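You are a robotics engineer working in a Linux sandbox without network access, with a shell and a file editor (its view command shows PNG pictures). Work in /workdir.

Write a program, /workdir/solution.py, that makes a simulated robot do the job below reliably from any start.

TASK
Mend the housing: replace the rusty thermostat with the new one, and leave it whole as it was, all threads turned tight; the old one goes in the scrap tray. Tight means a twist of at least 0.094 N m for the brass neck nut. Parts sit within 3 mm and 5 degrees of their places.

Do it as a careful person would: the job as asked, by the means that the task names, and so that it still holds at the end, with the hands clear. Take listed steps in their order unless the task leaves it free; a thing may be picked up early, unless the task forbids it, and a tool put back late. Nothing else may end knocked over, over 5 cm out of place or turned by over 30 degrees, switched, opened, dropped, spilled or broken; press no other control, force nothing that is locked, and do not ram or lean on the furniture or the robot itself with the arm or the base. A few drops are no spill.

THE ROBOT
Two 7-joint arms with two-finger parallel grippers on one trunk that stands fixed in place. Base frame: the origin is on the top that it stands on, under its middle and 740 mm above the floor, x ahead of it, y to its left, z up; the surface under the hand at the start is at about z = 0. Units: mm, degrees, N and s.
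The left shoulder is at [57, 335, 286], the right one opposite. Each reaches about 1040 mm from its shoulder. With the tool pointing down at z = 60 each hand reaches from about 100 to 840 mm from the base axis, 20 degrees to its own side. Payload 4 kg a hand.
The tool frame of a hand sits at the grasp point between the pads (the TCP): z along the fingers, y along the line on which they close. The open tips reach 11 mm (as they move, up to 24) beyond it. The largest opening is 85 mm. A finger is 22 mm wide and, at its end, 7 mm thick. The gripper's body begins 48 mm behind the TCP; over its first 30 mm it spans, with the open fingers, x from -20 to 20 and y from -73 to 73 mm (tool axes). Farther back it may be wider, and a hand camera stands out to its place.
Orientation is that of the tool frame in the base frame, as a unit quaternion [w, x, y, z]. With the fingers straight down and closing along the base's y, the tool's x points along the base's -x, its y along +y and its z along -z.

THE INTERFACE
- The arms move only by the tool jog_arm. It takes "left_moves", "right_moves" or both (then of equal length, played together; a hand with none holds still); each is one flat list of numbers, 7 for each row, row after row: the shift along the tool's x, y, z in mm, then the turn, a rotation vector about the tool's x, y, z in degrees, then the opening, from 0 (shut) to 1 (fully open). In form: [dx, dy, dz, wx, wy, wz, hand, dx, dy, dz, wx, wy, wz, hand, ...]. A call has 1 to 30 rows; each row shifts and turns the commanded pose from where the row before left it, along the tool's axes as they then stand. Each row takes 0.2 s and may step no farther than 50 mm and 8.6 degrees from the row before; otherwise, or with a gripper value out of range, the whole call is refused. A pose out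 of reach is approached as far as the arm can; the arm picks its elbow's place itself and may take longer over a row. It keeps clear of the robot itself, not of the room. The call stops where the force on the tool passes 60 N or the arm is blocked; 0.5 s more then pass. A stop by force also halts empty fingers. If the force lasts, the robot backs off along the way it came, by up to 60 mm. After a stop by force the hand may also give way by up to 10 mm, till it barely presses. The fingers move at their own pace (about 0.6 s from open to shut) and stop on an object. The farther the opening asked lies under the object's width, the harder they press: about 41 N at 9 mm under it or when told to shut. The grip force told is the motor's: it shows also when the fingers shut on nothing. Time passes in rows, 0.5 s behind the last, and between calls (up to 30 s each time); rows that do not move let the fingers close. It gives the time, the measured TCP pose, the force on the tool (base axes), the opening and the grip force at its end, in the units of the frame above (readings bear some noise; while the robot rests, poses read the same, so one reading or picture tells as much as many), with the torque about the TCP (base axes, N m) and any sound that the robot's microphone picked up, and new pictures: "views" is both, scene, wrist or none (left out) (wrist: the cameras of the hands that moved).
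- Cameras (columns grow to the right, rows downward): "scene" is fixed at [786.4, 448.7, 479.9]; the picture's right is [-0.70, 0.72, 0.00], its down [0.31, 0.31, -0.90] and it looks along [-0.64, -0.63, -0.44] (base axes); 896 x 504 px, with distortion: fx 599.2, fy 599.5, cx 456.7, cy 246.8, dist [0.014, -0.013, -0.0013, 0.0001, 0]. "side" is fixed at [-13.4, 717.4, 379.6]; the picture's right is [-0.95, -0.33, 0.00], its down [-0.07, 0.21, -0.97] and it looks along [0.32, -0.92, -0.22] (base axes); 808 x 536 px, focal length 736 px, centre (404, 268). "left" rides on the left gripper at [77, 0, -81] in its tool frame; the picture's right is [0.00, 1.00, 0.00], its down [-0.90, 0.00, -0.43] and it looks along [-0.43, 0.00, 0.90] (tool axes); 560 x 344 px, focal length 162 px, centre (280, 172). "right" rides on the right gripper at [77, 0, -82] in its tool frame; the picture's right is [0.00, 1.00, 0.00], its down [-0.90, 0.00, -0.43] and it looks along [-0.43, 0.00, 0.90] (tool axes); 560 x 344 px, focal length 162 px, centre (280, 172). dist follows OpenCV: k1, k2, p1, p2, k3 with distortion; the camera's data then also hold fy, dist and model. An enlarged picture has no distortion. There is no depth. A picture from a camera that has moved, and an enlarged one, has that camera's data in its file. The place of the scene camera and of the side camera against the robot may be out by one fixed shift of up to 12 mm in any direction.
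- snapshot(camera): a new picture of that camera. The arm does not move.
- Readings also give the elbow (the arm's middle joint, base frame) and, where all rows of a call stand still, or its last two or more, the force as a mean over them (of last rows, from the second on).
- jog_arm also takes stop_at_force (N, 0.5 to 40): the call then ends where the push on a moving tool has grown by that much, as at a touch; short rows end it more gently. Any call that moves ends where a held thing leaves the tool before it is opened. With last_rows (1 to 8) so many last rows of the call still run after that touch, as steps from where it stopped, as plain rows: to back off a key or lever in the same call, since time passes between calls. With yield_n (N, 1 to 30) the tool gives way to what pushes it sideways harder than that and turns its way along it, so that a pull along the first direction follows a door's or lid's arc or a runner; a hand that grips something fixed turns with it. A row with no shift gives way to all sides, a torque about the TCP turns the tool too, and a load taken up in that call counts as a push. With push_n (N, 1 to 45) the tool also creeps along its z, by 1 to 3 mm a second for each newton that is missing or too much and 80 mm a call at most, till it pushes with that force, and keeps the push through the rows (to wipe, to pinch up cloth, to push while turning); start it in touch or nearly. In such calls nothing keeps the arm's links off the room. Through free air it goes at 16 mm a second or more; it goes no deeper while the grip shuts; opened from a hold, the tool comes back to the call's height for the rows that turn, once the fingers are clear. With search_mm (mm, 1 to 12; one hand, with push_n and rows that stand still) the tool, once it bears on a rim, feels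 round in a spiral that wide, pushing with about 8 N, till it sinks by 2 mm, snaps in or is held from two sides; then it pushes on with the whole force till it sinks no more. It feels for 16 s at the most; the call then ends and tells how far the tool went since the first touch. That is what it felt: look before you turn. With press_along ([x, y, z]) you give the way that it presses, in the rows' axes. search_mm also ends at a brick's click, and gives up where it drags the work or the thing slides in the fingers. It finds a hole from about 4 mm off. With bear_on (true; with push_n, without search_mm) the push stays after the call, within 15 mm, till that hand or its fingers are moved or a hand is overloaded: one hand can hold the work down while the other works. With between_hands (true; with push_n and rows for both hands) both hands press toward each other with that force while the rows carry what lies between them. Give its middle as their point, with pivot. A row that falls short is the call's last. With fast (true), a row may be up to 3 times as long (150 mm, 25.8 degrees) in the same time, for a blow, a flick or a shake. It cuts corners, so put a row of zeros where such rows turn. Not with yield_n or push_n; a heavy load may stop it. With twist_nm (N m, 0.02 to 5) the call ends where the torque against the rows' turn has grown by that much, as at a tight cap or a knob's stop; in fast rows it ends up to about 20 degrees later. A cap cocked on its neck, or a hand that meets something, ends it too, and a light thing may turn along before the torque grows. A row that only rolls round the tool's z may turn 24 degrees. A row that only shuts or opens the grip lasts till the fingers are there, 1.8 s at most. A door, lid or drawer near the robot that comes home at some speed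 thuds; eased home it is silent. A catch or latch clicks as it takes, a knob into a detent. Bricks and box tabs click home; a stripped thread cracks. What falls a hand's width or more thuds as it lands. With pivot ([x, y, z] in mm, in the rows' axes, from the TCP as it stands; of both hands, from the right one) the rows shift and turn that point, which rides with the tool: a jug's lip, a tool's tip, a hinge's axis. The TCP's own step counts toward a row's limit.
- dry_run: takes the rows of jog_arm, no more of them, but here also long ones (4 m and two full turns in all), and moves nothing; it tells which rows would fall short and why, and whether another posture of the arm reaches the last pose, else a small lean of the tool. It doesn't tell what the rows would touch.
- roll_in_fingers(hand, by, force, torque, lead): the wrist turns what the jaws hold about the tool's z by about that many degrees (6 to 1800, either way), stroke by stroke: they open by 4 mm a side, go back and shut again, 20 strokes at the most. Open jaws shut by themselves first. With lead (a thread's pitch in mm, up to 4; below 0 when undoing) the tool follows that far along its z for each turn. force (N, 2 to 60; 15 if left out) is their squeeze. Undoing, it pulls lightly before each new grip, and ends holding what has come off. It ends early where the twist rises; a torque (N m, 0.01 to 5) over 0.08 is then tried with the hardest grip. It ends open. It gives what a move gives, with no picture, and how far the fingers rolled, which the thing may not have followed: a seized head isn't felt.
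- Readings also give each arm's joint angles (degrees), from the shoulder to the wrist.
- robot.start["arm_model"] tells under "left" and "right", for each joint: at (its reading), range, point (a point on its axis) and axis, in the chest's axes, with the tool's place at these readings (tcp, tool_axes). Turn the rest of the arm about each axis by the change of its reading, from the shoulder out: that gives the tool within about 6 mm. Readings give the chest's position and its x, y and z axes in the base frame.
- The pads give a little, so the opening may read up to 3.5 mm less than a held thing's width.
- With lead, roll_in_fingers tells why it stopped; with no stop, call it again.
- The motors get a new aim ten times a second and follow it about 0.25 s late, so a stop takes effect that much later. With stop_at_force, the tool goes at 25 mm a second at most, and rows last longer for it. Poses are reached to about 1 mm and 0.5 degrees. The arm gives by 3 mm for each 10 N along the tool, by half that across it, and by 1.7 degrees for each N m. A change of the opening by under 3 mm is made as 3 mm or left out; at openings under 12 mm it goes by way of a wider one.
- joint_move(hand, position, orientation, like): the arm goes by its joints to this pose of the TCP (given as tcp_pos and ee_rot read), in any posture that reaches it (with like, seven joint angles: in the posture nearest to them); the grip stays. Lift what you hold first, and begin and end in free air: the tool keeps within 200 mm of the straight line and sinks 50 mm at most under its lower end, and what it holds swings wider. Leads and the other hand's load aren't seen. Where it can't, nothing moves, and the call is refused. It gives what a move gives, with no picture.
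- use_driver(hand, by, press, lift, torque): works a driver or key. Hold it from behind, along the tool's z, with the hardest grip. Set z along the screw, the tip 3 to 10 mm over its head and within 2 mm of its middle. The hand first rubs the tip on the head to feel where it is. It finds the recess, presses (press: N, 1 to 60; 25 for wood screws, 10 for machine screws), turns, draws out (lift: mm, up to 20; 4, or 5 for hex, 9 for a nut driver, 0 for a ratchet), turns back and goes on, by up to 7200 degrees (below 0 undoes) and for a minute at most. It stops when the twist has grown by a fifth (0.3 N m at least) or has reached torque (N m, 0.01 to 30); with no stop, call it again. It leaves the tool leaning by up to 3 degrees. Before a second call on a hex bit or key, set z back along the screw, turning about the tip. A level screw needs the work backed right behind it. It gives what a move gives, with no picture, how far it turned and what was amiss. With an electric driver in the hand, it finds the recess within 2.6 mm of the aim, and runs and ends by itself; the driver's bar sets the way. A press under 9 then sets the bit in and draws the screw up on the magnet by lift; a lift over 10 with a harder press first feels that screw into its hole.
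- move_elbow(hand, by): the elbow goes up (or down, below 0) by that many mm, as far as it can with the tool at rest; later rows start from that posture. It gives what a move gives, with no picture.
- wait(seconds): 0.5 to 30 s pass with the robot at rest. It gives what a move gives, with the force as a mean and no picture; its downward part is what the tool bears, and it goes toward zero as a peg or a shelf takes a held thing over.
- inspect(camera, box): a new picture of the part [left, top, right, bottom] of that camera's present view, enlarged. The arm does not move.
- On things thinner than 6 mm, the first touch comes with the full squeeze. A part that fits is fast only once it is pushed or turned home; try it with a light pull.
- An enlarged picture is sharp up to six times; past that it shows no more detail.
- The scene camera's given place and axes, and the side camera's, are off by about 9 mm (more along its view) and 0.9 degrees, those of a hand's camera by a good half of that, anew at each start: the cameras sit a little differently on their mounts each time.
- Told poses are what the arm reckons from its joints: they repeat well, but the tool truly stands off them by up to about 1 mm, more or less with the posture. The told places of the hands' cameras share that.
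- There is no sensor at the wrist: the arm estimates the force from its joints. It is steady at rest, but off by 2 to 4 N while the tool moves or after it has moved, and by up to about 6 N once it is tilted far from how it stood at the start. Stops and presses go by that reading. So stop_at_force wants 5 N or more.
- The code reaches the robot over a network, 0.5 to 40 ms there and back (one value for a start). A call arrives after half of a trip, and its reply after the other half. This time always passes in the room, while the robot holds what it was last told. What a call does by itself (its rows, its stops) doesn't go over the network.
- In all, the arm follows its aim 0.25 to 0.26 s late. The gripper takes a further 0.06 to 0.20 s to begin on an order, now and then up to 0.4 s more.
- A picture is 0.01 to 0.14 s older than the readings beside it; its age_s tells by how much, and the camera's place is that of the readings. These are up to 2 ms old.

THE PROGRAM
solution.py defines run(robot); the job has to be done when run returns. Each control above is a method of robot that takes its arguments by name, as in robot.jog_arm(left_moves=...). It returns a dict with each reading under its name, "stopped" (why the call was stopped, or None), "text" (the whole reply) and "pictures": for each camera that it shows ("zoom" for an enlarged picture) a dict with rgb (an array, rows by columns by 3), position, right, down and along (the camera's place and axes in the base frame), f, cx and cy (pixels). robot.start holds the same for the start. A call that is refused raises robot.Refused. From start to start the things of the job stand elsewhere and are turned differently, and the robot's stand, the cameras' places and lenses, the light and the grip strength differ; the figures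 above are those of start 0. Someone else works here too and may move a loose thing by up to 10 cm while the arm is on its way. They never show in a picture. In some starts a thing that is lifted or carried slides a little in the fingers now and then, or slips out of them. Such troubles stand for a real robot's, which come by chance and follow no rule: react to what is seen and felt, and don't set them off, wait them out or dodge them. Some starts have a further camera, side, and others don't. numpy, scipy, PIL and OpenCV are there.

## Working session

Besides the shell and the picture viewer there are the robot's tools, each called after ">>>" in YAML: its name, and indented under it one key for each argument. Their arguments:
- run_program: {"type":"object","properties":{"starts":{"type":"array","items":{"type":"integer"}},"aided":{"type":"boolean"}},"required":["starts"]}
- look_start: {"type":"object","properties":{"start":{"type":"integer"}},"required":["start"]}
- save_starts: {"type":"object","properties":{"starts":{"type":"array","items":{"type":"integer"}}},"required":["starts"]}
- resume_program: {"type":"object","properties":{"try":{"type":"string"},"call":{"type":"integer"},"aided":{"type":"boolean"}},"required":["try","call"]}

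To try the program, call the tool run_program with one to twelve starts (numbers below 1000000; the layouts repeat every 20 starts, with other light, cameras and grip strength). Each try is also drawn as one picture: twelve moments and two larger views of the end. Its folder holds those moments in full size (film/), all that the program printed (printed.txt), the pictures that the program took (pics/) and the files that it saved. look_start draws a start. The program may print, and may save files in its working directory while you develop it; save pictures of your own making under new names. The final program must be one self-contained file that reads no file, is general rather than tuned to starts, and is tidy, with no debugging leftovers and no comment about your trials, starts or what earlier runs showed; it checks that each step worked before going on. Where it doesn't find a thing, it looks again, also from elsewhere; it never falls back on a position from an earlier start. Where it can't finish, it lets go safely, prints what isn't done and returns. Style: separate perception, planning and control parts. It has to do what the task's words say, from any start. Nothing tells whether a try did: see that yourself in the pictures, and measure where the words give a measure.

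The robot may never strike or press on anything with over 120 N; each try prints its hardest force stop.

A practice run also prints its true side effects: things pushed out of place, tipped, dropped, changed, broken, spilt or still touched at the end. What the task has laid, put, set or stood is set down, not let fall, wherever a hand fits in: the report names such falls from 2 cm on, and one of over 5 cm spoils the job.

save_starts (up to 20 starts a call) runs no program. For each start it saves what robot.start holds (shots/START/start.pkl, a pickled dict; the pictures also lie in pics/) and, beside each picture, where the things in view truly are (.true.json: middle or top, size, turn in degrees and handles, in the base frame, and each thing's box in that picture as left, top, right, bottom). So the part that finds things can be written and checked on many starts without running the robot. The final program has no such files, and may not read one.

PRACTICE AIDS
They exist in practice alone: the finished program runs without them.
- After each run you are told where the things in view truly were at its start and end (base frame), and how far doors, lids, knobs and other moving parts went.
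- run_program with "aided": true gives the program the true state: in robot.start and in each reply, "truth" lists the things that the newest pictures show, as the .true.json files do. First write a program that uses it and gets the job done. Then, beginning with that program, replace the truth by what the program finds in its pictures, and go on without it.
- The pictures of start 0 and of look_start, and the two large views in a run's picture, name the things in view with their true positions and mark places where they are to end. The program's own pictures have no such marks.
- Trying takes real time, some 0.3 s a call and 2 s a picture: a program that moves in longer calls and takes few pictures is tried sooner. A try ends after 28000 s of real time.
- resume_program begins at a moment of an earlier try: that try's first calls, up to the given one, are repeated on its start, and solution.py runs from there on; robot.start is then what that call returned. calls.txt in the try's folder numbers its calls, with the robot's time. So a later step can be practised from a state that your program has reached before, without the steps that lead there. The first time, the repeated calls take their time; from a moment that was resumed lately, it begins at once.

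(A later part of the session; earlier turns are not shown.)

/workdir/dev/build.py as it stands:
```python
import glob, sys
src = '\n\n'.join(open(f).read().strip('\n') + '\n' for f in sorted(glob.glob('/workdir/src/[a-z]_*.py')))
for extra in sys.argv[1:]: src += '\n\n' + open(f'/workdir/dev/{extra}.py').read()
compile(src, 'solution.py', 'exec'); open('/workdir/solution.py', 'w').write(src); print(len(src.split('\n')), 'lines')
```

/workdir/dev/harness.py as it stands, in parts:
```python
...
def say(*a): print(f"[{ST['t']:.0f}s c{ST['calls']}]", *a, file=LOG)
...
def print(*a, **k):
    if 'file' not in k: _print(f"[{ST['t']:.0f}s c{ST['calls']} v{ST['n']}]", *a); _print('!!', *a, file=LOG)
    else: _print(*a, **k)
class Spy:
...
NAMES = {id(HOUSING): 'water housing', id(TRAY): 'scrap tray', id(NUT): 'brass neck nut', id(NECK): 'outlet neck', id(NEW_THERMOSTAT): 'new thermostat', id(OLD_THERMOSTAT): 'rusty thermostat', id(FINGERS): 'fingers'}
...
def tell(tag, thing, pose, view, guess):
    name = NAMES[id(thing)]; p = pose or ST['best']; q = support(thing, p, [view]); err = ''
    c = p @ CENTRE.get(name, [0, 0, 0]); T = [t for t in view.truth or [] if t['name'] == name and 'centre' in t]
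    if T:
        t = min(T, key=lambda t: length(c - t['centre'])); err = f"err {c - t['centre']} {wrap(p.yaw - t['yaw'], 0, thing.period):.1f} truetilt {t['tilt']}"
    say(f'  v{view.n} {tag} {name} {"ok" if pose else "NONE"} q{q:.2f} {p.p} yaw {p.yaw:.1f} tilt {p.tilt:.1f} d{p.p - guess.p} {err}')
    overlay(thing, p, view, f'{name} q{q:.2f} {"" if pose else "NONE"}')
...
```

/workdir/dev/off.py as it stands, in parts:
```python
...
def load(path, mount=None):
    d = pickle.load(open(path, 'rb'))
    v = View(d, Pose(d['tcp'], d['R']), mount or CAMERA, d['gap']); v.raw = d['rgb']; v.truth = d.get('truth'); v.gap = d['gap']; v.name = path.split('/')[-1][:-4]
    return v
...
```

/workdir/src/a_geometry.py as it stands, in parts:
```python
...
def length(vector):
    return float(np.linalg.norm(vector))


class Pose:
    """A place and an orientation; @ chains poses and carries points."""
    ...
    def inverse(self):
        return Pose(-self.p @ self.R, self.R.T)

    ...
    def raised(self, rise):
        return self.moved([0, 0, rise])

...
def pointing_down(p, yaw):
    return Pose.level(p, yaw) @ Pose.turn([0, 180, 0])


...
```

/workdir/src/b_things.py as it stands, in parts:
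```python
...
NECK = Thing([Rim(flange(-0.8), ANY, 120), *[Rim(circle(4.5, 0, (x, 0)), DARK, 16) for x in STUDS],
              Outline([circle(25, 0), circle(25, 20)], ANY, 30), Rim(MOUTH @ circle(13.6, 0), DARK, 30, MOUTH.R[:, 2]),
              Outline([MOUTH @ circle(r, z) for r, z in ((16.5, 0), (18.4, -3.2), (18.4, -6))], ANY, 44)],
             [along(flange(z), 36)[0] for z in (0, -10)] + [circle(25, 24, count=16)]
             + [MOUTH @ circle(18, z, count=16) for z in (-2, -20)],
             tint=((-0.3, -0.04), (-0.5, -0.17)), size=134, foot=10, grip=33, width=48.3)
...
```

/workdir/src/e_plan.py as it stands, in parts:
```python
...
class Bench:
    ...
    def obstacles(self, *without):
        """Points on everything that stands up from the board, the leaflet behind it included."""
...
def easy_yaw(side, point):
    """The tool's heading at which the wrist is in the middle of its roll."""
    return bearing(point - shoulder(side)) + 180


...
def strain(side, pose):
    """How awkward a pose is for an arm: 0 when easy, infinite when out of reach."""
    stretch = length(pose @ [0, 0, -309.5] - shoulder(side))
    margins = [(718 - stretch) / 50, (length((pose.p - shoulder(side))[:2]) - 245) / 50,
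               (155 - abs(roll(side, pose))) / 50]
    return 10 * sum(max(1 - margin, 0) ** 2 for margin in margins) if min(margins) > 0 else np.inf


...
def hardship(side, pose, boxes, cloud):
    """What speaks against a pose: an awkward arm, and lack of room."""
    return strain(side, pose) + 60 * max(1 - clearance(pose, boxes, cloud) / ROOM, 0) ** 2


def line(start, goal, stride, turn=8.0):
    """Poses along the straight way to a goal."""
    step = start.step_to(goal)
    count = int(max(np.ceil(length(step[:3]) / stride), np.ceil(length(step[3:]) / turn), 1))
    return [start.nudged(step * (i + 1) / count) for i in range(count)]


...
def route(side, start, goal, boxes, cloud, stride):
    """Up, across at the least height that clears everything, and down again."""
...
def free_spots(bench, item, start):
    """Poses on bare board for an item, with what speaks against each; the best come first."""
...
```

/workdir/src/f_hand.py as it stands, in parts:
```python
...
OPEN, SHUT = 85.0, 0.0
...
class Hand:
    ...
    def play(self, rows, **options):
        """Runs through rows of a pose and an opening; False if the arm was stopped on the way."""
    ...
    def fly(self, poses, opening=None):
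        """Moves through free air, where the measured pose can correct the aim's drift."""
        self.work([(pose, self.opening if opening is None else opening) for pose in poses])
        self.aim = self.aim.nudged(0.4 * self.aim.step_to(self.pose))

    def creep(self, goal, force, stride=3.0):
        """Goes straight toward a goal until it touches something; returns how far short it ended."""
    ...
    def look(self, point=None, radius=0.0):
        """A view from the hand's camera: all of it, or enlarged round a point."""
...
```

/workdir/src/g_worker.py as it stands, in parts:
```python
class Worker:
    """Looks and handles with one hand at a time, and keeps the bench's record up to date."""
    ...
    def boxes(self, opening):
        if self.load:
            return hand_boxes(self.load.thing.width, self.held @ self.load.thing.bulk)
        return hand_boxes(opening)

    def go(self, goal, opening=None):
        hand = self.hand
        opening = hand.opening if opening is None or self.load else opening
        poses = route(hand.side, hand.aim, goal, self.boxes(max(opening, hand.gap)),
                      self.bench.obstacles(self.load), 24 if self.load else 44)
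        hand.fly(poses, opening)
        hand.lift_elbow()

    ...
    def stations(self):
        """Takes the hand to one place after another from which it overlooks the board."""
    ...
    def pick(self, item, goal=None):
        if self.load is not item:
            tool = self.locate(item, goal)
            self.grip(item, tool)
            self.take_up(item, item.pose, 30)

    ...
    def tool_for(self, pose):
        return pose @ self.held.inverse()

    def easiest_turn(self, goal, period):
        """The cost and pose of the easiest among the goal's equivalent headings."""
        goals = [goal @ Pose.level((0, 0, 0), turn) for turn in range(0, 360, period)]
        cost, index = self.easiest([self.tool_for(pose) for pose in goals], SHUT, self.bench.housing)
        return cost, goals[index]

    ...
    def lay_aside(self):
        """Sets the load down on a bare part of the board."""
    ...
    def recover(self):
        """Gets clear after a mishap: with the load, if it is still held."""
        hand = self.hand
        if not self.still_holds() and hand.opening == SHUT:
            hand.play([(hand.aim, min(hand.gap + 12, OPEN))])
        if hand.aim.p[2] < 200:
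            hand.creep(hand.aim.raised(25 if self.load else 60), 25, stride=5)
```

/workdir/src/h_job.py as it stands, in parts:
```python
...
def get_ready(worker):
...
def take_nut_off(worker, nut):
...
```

```bash
cd /workdir; grep -n -B14 -A22 "heard: thud" runs/019_start109/log.txt | grep -v "force on the tool changed" | sed 's/truetilt/tt/; s/  */ /g' | cut -c1-190; sed -n 195,203p runs/019_start109/calls.txt | cut -c1-300
```

```text
173-[424s c187] creep short 7.5 l [530.8 -33.4 107.3] yaw 89.8 off [ 0.5 -0.5 0. ] gap 48.4 j [35 49 -5 69 4 62 50]
174-[424s c187] lower high -0.5
175-[425s c188] jaws 67 gap 67.2 force 0.0
176-[426s c190] v48 see outlet neck ok q0.75 [530.6 -33.6 74.6] yaw -0.1 tilt 0.2 d[-0.2 0.3 0.2] err [ 0.7 -1.2 -0.9] -0.1 tt 0
177-[426s c191] v49 see water housing ok q0.89 [530.2 -33.5 -0.1] yaw -0.0 tilt 0.0 d[-0.1 0.1 -0.1] err [ 0.2 -0.5 -0.6] -0.0 tt 0
178-[426s c191] ===== screw the first nut on
179-[429s c192] go l [591.6 84.4 84. ] yaw 120.2 off [-0.1 0.1 0. ] gap 24.0 j [25 50 1 72 -1 59 36]
180-[429s c193] v50 see brass neck nut ok q0.95 [591.1 84. 18.6] yaw 90.3 tilt 0.4 d[-0.3 -0.3 0.3] err [ 1.1 -1. -0.4] 0.3 tt 0
181-[433s c195] creep short 0.0 l [591.4 84.1 38.3] yaw 120.3 off [0.2 0.2 0.2] gap 24.0 j [25 53 1 74 0 53 35]
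182-[434s c196] jaws 0 gap 12.8 force 23.6
183-[435s c197] creep short 0.0 l [591.5 83.5 68.4] yaw 120.7 off [ 0.3 -0.3 0.3] gap 12.8 j [26 51 2 73 -2 57 36]
184-[435s c198] v51 held brass neck nut ok q0.87 [591.8 83.3 48.8] yaw 90.6 tilt 0.4 d[ 0.4 -0.4 -0.2] err [ 0.8 -0.7 -0.2] -0.4 tt 0
185-[435s c198] held step [-0.4 -0.3 -0.1 -0. -0. 0. ] [ 0.5 -0.1 19.6]
186:!! NOTE ['heard: thud']
187-[437s c199] stop: stopped in row 6 (left hand): the held thing left the tool; the commanded pose is now the measured one
188-!! While trying to screw the first nut on: the left hand did not get where it was sent
189-[441s c201] creep short 0.0 l [592.5 54.5 199.8] yaw 129.3 off [0.1 0.1 0.5] gap 12.0 j [29 45 4 59 -3 77 25]
190-[441s c203] v53 see brass neck nut ok q0.95 [380.6 -35.1 18.5] yaw 31.0 tilt 0.4 d[0.1 0.9 0. ] err [ 0.6 -0.1 -0.5] 1.0 tt 0
191-[441s c204] v54 see brass neck nut NONE q0.17 [239. 3.2 18.6] yaw 11.7 tilt 0.6 d[6.5 8.9 0.1] err [-141. 38.2 -0.4] -18.3 tt 0
192-[441s c205] v55 see brass neck nut NONE q0.24 [230.2 -82.7 18.8] yaw -25.8 tilt 0.4 d[-2.2 -1. 0.3] err [-149.8 -47.7 -0.2] 4.2 tt 0
193-[441s c206] v56 see brass neck nut NONE q0.11 [231.5 33. 19. ] yaw -11.9 tilt 1.9 d[-1.1 0.7 0.5] err [-148.5 68. 0. ] 18.1 tt 0
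194-[441s c207] v57 see brass neck nut NONE q0.25 [822.4 83.3 18.4] yaw 35.5 tilt 1.0 d[-4.3 -9.8 -0.1] err [280.4 -64.7 -0.6] -17.5 tt 180
195-[445s c208] go l [530.5 60.6 339.7] yaw 89.7 off [-0.1 0.5 -0.2] gap 14.8 j [27 33 -5 55 3 92 59]
196-[445s c210] v59 see brass neck nut ok q0.90 [380.6 -34.6 18.5] yaw 30.9 tilt 0.2 d[ 0.1 -0.6 -0. ] err [ 0.6 0.4 -0.5] 0.9 tt 0
197-[445s c211] v60 see brass neck nut NONE q0.35 [329.6 127.9 18.3] yaw 9.4 tilt 0.2 d[10.8 -6.2 -0.2] err [-50.4 162.9 -0.7] -20.6 tt 0
198-[445s c212] v61 see brass neck nut ok q0.92 [543.2 147.6 18.4] yaw -6.9 tilt 0.2 d[ 0.3 -0. -0.1] err [ 1.2 -0.4 -0.6] 0.1 tt 180
199-[450s c213] go l [542.6 147.4 83.7] yaw 83.2 off [-0.5 -0.2 -0.2] gap 24.0 j [17 42 -5 89 4 49 73]
200-[450s c214] v62 see brass neck nut ok q0.97 [542.5 147.1 18.3] yaw -7.1 tilt 0.3 d[-0.6 -0.5 -0.1] err [ 0.5 -0.9 -0.7] -0.1 tt 180
201-[453s c216] creep short 0.0 l [542.5 146.5 37.6] yaw 82.9 off [ 0. -0.5 -0.2] gap 24.0 j [18 46 -5 91 5 43 72]
202-[454s c217] jaws 0 gap 12.8 force 24.0
203-[456s c218] creep short 0.0 l [542.8 146.8 68. ] yaw 82.9 off [ 0.3 -0.1 0.2] gap 12.8 j [18 43 -4 90 4 47 73]
204-[456s c219] v63 held brass neck nut ok q0.83 [542.9 146.4 48.4] yaw -7.2 tilt 0.3 d[ 0. -0.5 -0.1] err [-0.1 -1.6 0.4] -0.2 tt 180
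205-[456s c219] held step [ 0.1 -0.5 -0.1 0.1 0. 0. ] [ 0.5 -0.1 19.6]
206-[460s c220] go l [584.1 -33.9 123.3] yaw 155.2 off [-0.4 -0.3 0.2] gap 12.8 j [ 40 54 13 55 -11 72 -4]
207-[460s c221] v64 see water housing ok q0.93 [530.4 -33.5 -0.2] yaw -0.2 tilt 0.0 d[ 0.1 -0.1 -0.2] err [ 0.4 -0.5 -0.7] -0.2 tt 0
208-[460s c222] v65 held brass neck nut ok q0.95 [584.7 -34.1 103.7] yaw 65.1 tilt 0.1 d[ 0. -0. -0.] err [ 1.7 -1.1 0.7] 0.1 tt 180
195 432.7 s jog_arm
196 433.7 s jog_arm
197 435.4 s jog_arm
198 435.4 s inspect
199 437.1 s jog_arm
200 438.2 s jog_arm
201 441.1 s jog_arm
202 441.2 s snapshot
203 441.2 s inspect
```

View /workdir/start0/pics/000_scene.png

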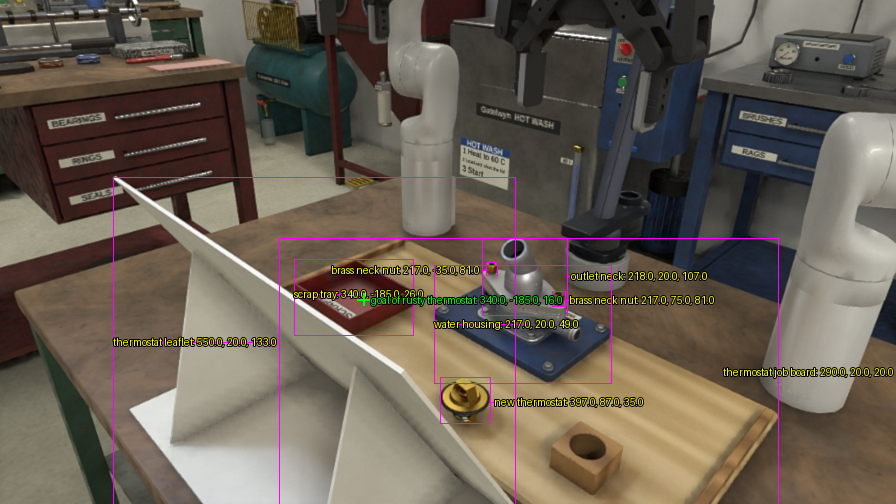

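```bash
cd /workdir; ls runs/011_start0 runs/002_start0 runs/002_start0/pics | head -70; python -c "
import pickle
d=pickle.load(open('runs/019_start106/v013.pkl','rb'))
for t in d['truth']: print(t)
"
```

```text
runs/002_start0:
calls.txt
film
film.png
leaf.pkl
leaf.png
leaf_side.pkl
leaf_side.png
newz.pkl
newz.png
nutz.pkl
nutz.png
pics
printed.txt
scene_217.pkl
scene_217.png
scene_397.pkl
scene_397.png
side_217.pkl
side_217.png
side_397.pkl
side_397.png
solution.py
top.pkl
top.png
top2.pkl
top2.png
top2z.pkl
top2z.png
topz.pkl
topz.png

runs/002_start0/pics:
000_left.json
000_left.png
000_right.json
000_right.png
000_scene.json
000_scene.png
000_side.json
000_side.png
001_zoom.json
001_zoom.png
004_right.json
004_right.png
005_zoom.json
005_zoom.png
006_zoom.json
006_zoom.png
008_right.json
008_right.png
009_zoom.json
009_zoom.png
010_zoom.json
010_zoom.png
014_right.json
014_right.png
015_zoom.json
015_zoom.png
016_zoom.json
016_zoom.png
017_zoom.json
017_zoom.png
018_zoom.json
018_zoom.png

runs/011_start0:
calls.txt
f100.pkl
f100.png
{'name': 'new thermostat', 'centre': [415.0, 263.0, 36.0], 'size': [54.0, 54.0, 46.0], 'yaw': -56.0, 'tilt': 7, 'foot_top_z': [9.0, 63.0]}
{'name': 'outlet neck', 'centre': [268.0, 20.0, 107.0], 'size': [134.0, 75.0, 83.0], 'yaw': -90.0, 'tilt': 0, 'foot_top_z': [65.0, 148.0]}
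{'name': 'brass neck nut', 'centre': [267.0, 75.0, 81.0], 'size': [13.0, 15.0, 13.0], 'yaw': -90.0, 'tilt': 0, 'foot_top_z': [75.0, 88.0]}
{'name': 'brass neck nut', 'centre': [267.0, -35.0, 81.0], 'size': [13.0, 15.0, 13.0], 'yaw': -90.0, 'tilt': 0, 'foot_top_z': [75.0, 88.0]}
{'name': 'scrap tray', 'top': [390.0, -185.0, 16.0], 'size': [122.0, 102.0], 'yaw': -90.0}
{'name': 'water housing', 'centre': [267.0, 20.0, 49.0], 'size': [200.0, 140.0, 73.0], 'yaw': -90.0, 'tilt': 0, 'foot_top_z': [12.0, 85.0]}
{'name': 'thermostat job board', 'centre': [340.0, 20.0, 20.0], 'size': [620.0, 300.0, 40.0], 'yaw': -90.0, 'tilt': 0, 'foot_top_z': [0.0, 40.0]}
{'name': 'thermostat leaflet', 'centre': [600.0, 20.0, 133.0], 'size': [420.0, 193.0, 265.0], 'yaw': -90.0, 'tilt': 0, 'foot_top_z': [0.0, 265.0]}
{'name': 'scrap tray', 'centre': [390.0, -185.0, 26.0], 'size': [130.0, 110.0, 28.0], 'yaw': -90.0, 'tilt': 0, 'foot_top_z': [12.0, 40.0]}
```

View /workdir/runs/002_start0/leaf.png

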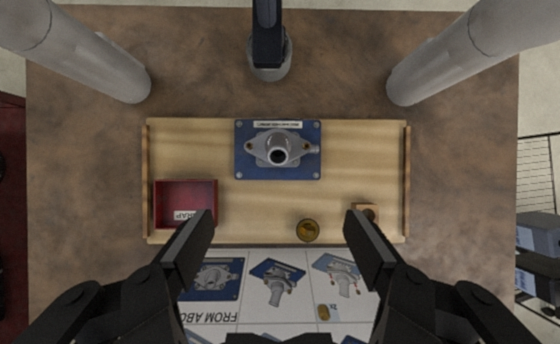

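View /workdir/runs/002_start0/side_397.png

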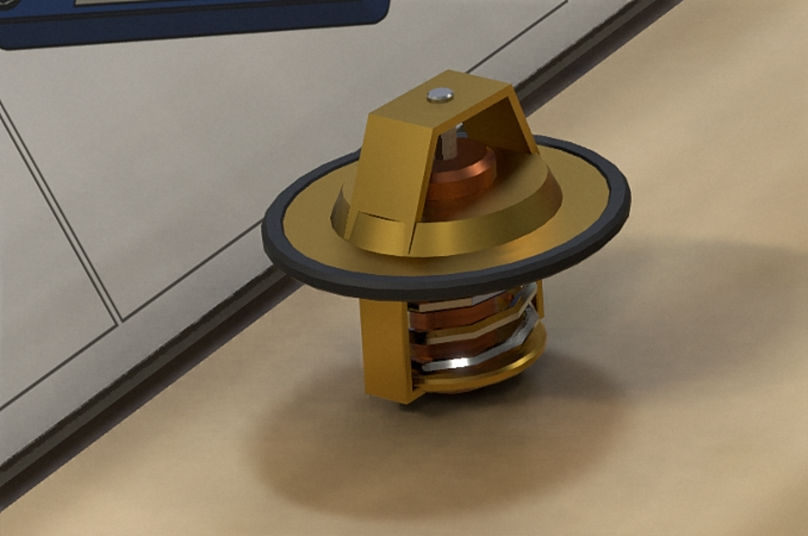

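```bash
cd /workdir; python dev/mont.py dev/m.png 3 600 runs/002_start0/pics/0{05,06,09,10,15,16,17,18}_zoom.png runs/002_start0/leaf_side.png; cat dev/mont.py | head -20
```

```text
import sys,cv2,numpy as np,os
def mont(files,out,cols=3,w=640):
    ims=[]
    for f in files:
        im=cv2.imread(f) if isinstance(f,str) else f
        h=int(w*344/560)
        s=min(w/im.shape[1],h/im.shape[0])
        im=cv2.resize(im,None,fx=s,fy=s,interpolation=cv2.INTER_AREA if s<1 else cv2.INTER_CUBIC)
        c=np.zeros((h,w,3),np.uint8); c[:im.shape[0],:im.shape[1]]=im[:h,:w]
        if isinstance(f,str): cv2.putText(c,os.path.basename(f)[:-4],(5,18),0,0.55,(0,255,255),1,cv2.LINE_AA)
        ims.append(c)
    while len(ims)%cols: ims.append(np.zeros_like(ims[0]))
    cv2.imwrite(out,np.vstack([np.hstack(ims[i:i+cols]) for i in range(0,len(ims),cols)]))
if __name__=='__main__':
    mont(sys.argv[4:],sys.argv[1],int(sys.argv[2]),int(sys.argv[3]))
```

View /workdir/dev/m.png

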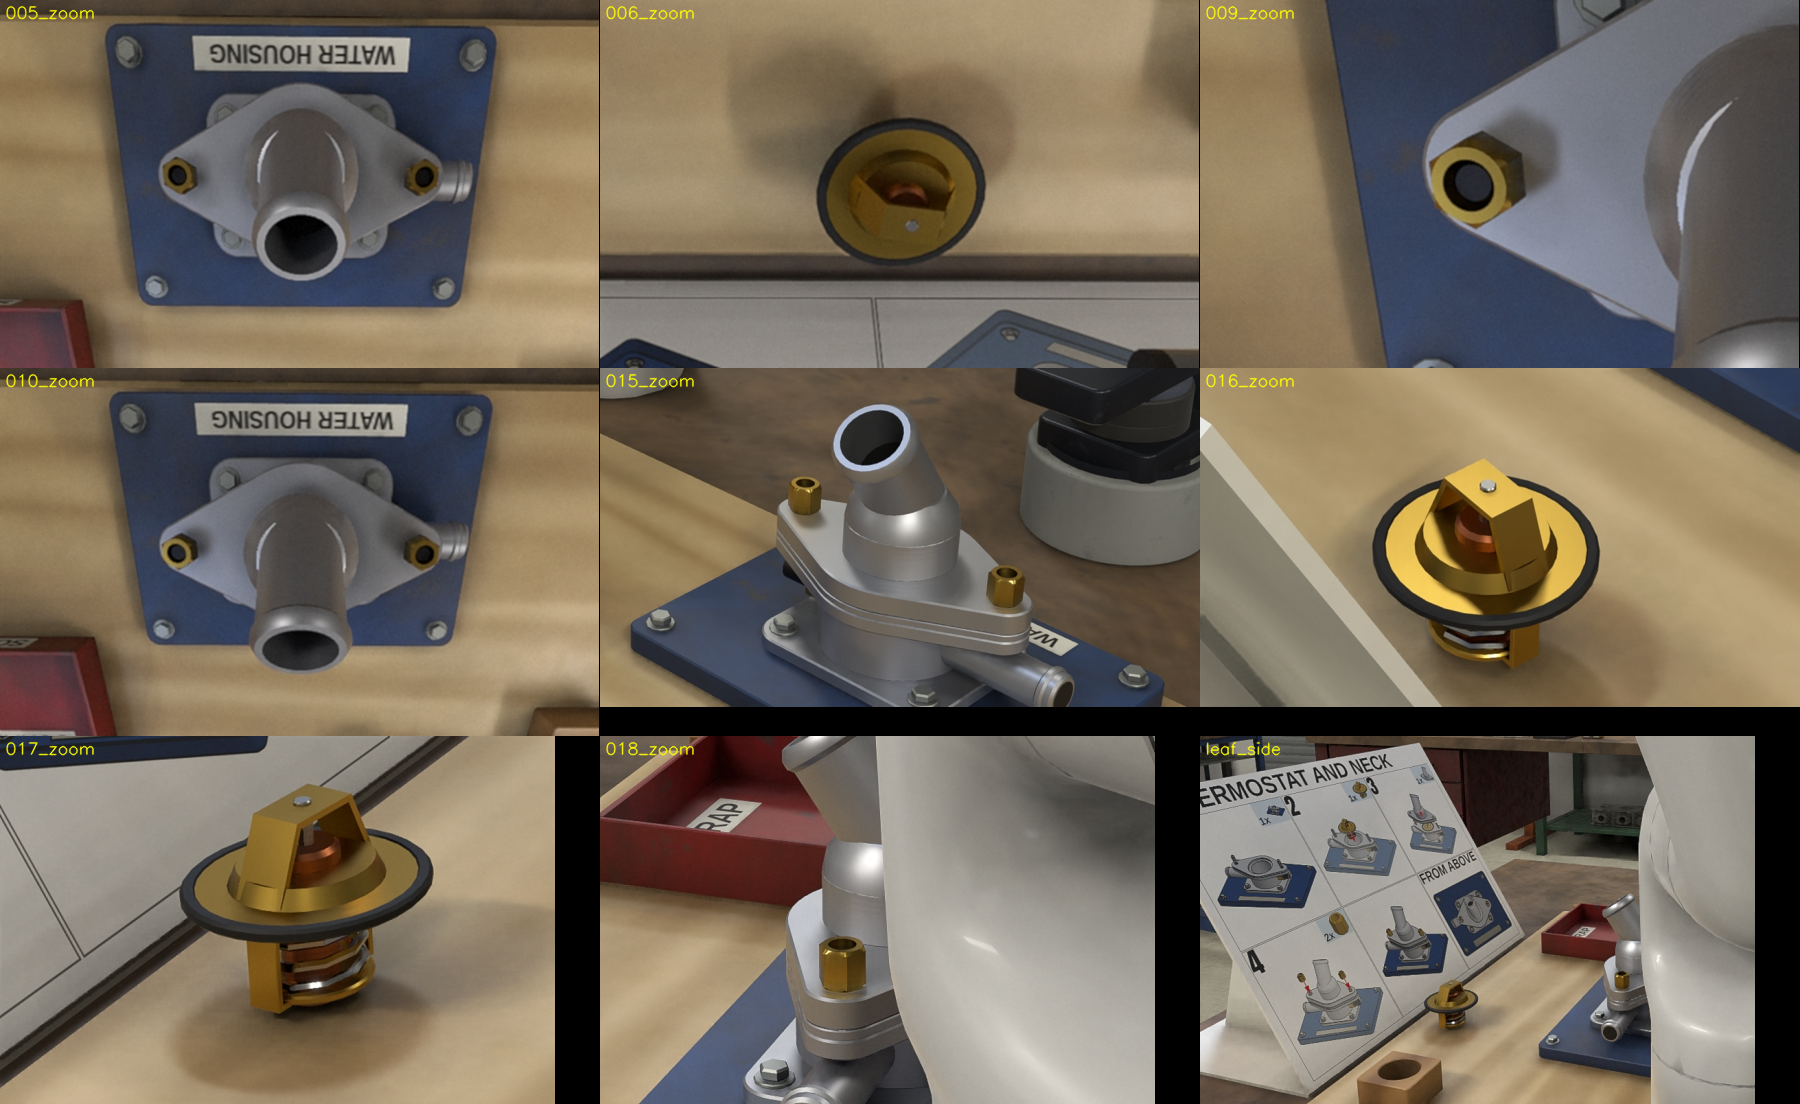

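```bash
cd /workdir; cat > dev/drops.py <<'EOF'
# ---- drop data
def true_of(name, near=None):
    T = [t for t in ST['truth'] or [] if t['name'] == name and 'centre' in t]
    return T
def photos(w, item, other=None):
    name = NAMES[id(item.thing)]; h = w.hand; b = w.bench
    h.creep(h.aim.raised(max(230 - h.aim.p[2], 5)), 25, stride=10)
    v = next(w.stations()); T = true_of(name)
    if other is not None and len(T) > 1: T = [max(T, key=lambda t: length(np.array(t['centre']) - other))]
    if not T: print('LOST', name); item.pose = None; return None
    t = T[0]; c = np.array(t['centre']); print('DROP', name, 'H', np.round(b.housing.pose.inverse() @ c), 'tilt', t['tilt'], t['foot_top_z'])
    say('DATA far', v.n, name, c.tolist()); z = h.look(c, .55 * item.thing.size + 25); say('DATA zoom', z.n, name, c.tolist())
    item.pose = Pose(c - [0, 0, 25 if item.thing is NECK else 0])
    top = t['foot_top_z'][1]
    for turn in (-50, 60):
        place = np.array([c[0], c[1], max(top, 46) + 45])
        tool = pointing_down(place, easy_yaw(h.side, place) + turn)
        while hardship(h.side, tool, w.boxes(30), b.obstacles()) > 20 and tool.p[2] < 260: tool = tool.raised(15)
        if not np.isfinite(strain(h.side, tool)): continue
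        w.go(tool, item.thing.opening); z = h.look(c, .55 * item.thing.size + 20); say('DATA near', z.n, name, c.tolist())
    return c
def drop(w, item, rng, lean):
    h = w.hand; b = w.bench
    spot = free_spots(b, item, h.aim.p + [*rng.uniform(-120, 120, 2), 0])[0][1]
    _, spot = w.easiest_turn(spot, item.thing.period)
    goal = w.tool_for(spot).raised(25)
    if lean:
        w.go(goal.raised(50)); tool = h.aim @ Pose.turn([rng.uniform(-15, 15), rng.uniform(25, 50), 0])
        h.fly(line(h.aim, tool, 20)); h.play([(h.aim, item.thing.width + 12)]); w.load = None
        h.fly(line(h.aim, goal.raised(110), 20))
    else:
        poses = route(h.side, h.aim, goal, w.boxes(0), b.obstacles(item), 24); k = rng.integers(2, max(len(poses) - 4, 3))
        poses = poses[:k + 3]
        h.play([(p, SHUT if i < k else item.thing.width + 12) for i, p in enumerate(poses)]); w.load = None
    h.robot.wait(seconds=2)
def run(robot):
    try:
        r = Spy(robot); w = Worker(r); b = w.bench
        rng = np.random.default_rng(int(abs(sum(robot.start['left_tcp_pos'])) * 10) + int(robot.start['pictures']['left']['rgb'].mean() * 100))
        get_ready(w); cur = {}
        w.lay_aside = lambda: drop(w, w.load, rng, rng.random() < .55)
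        def attempt(f):
            try: return f()
            except Mishap as m: print('mishap', m); w.load = None; w.recover()
        attempt(lambda: take_nut_off(w, b.nuts[0])); c = attempt(lambda: photos(w, b.nuts[0], b.nuts[1].pose.p))
        attempt(lambda: take_nut_off(w, b.nuts[1])); attempt(lambda: photos(w, b.nuts[1], c))
        for item in (b.neck, b.old, b.new):
            if item is b.old and length((b.neck.pose.p - b.housing.pose.p)[:2]) < 90: continue
            attempt(lambda: (w.pick(item), w.lay_aside(), photos(w, item)))
    except Exception: print(traceback.format_exc())
EOF
python dev/build.py harness drops
```

```text
1490 lines
```

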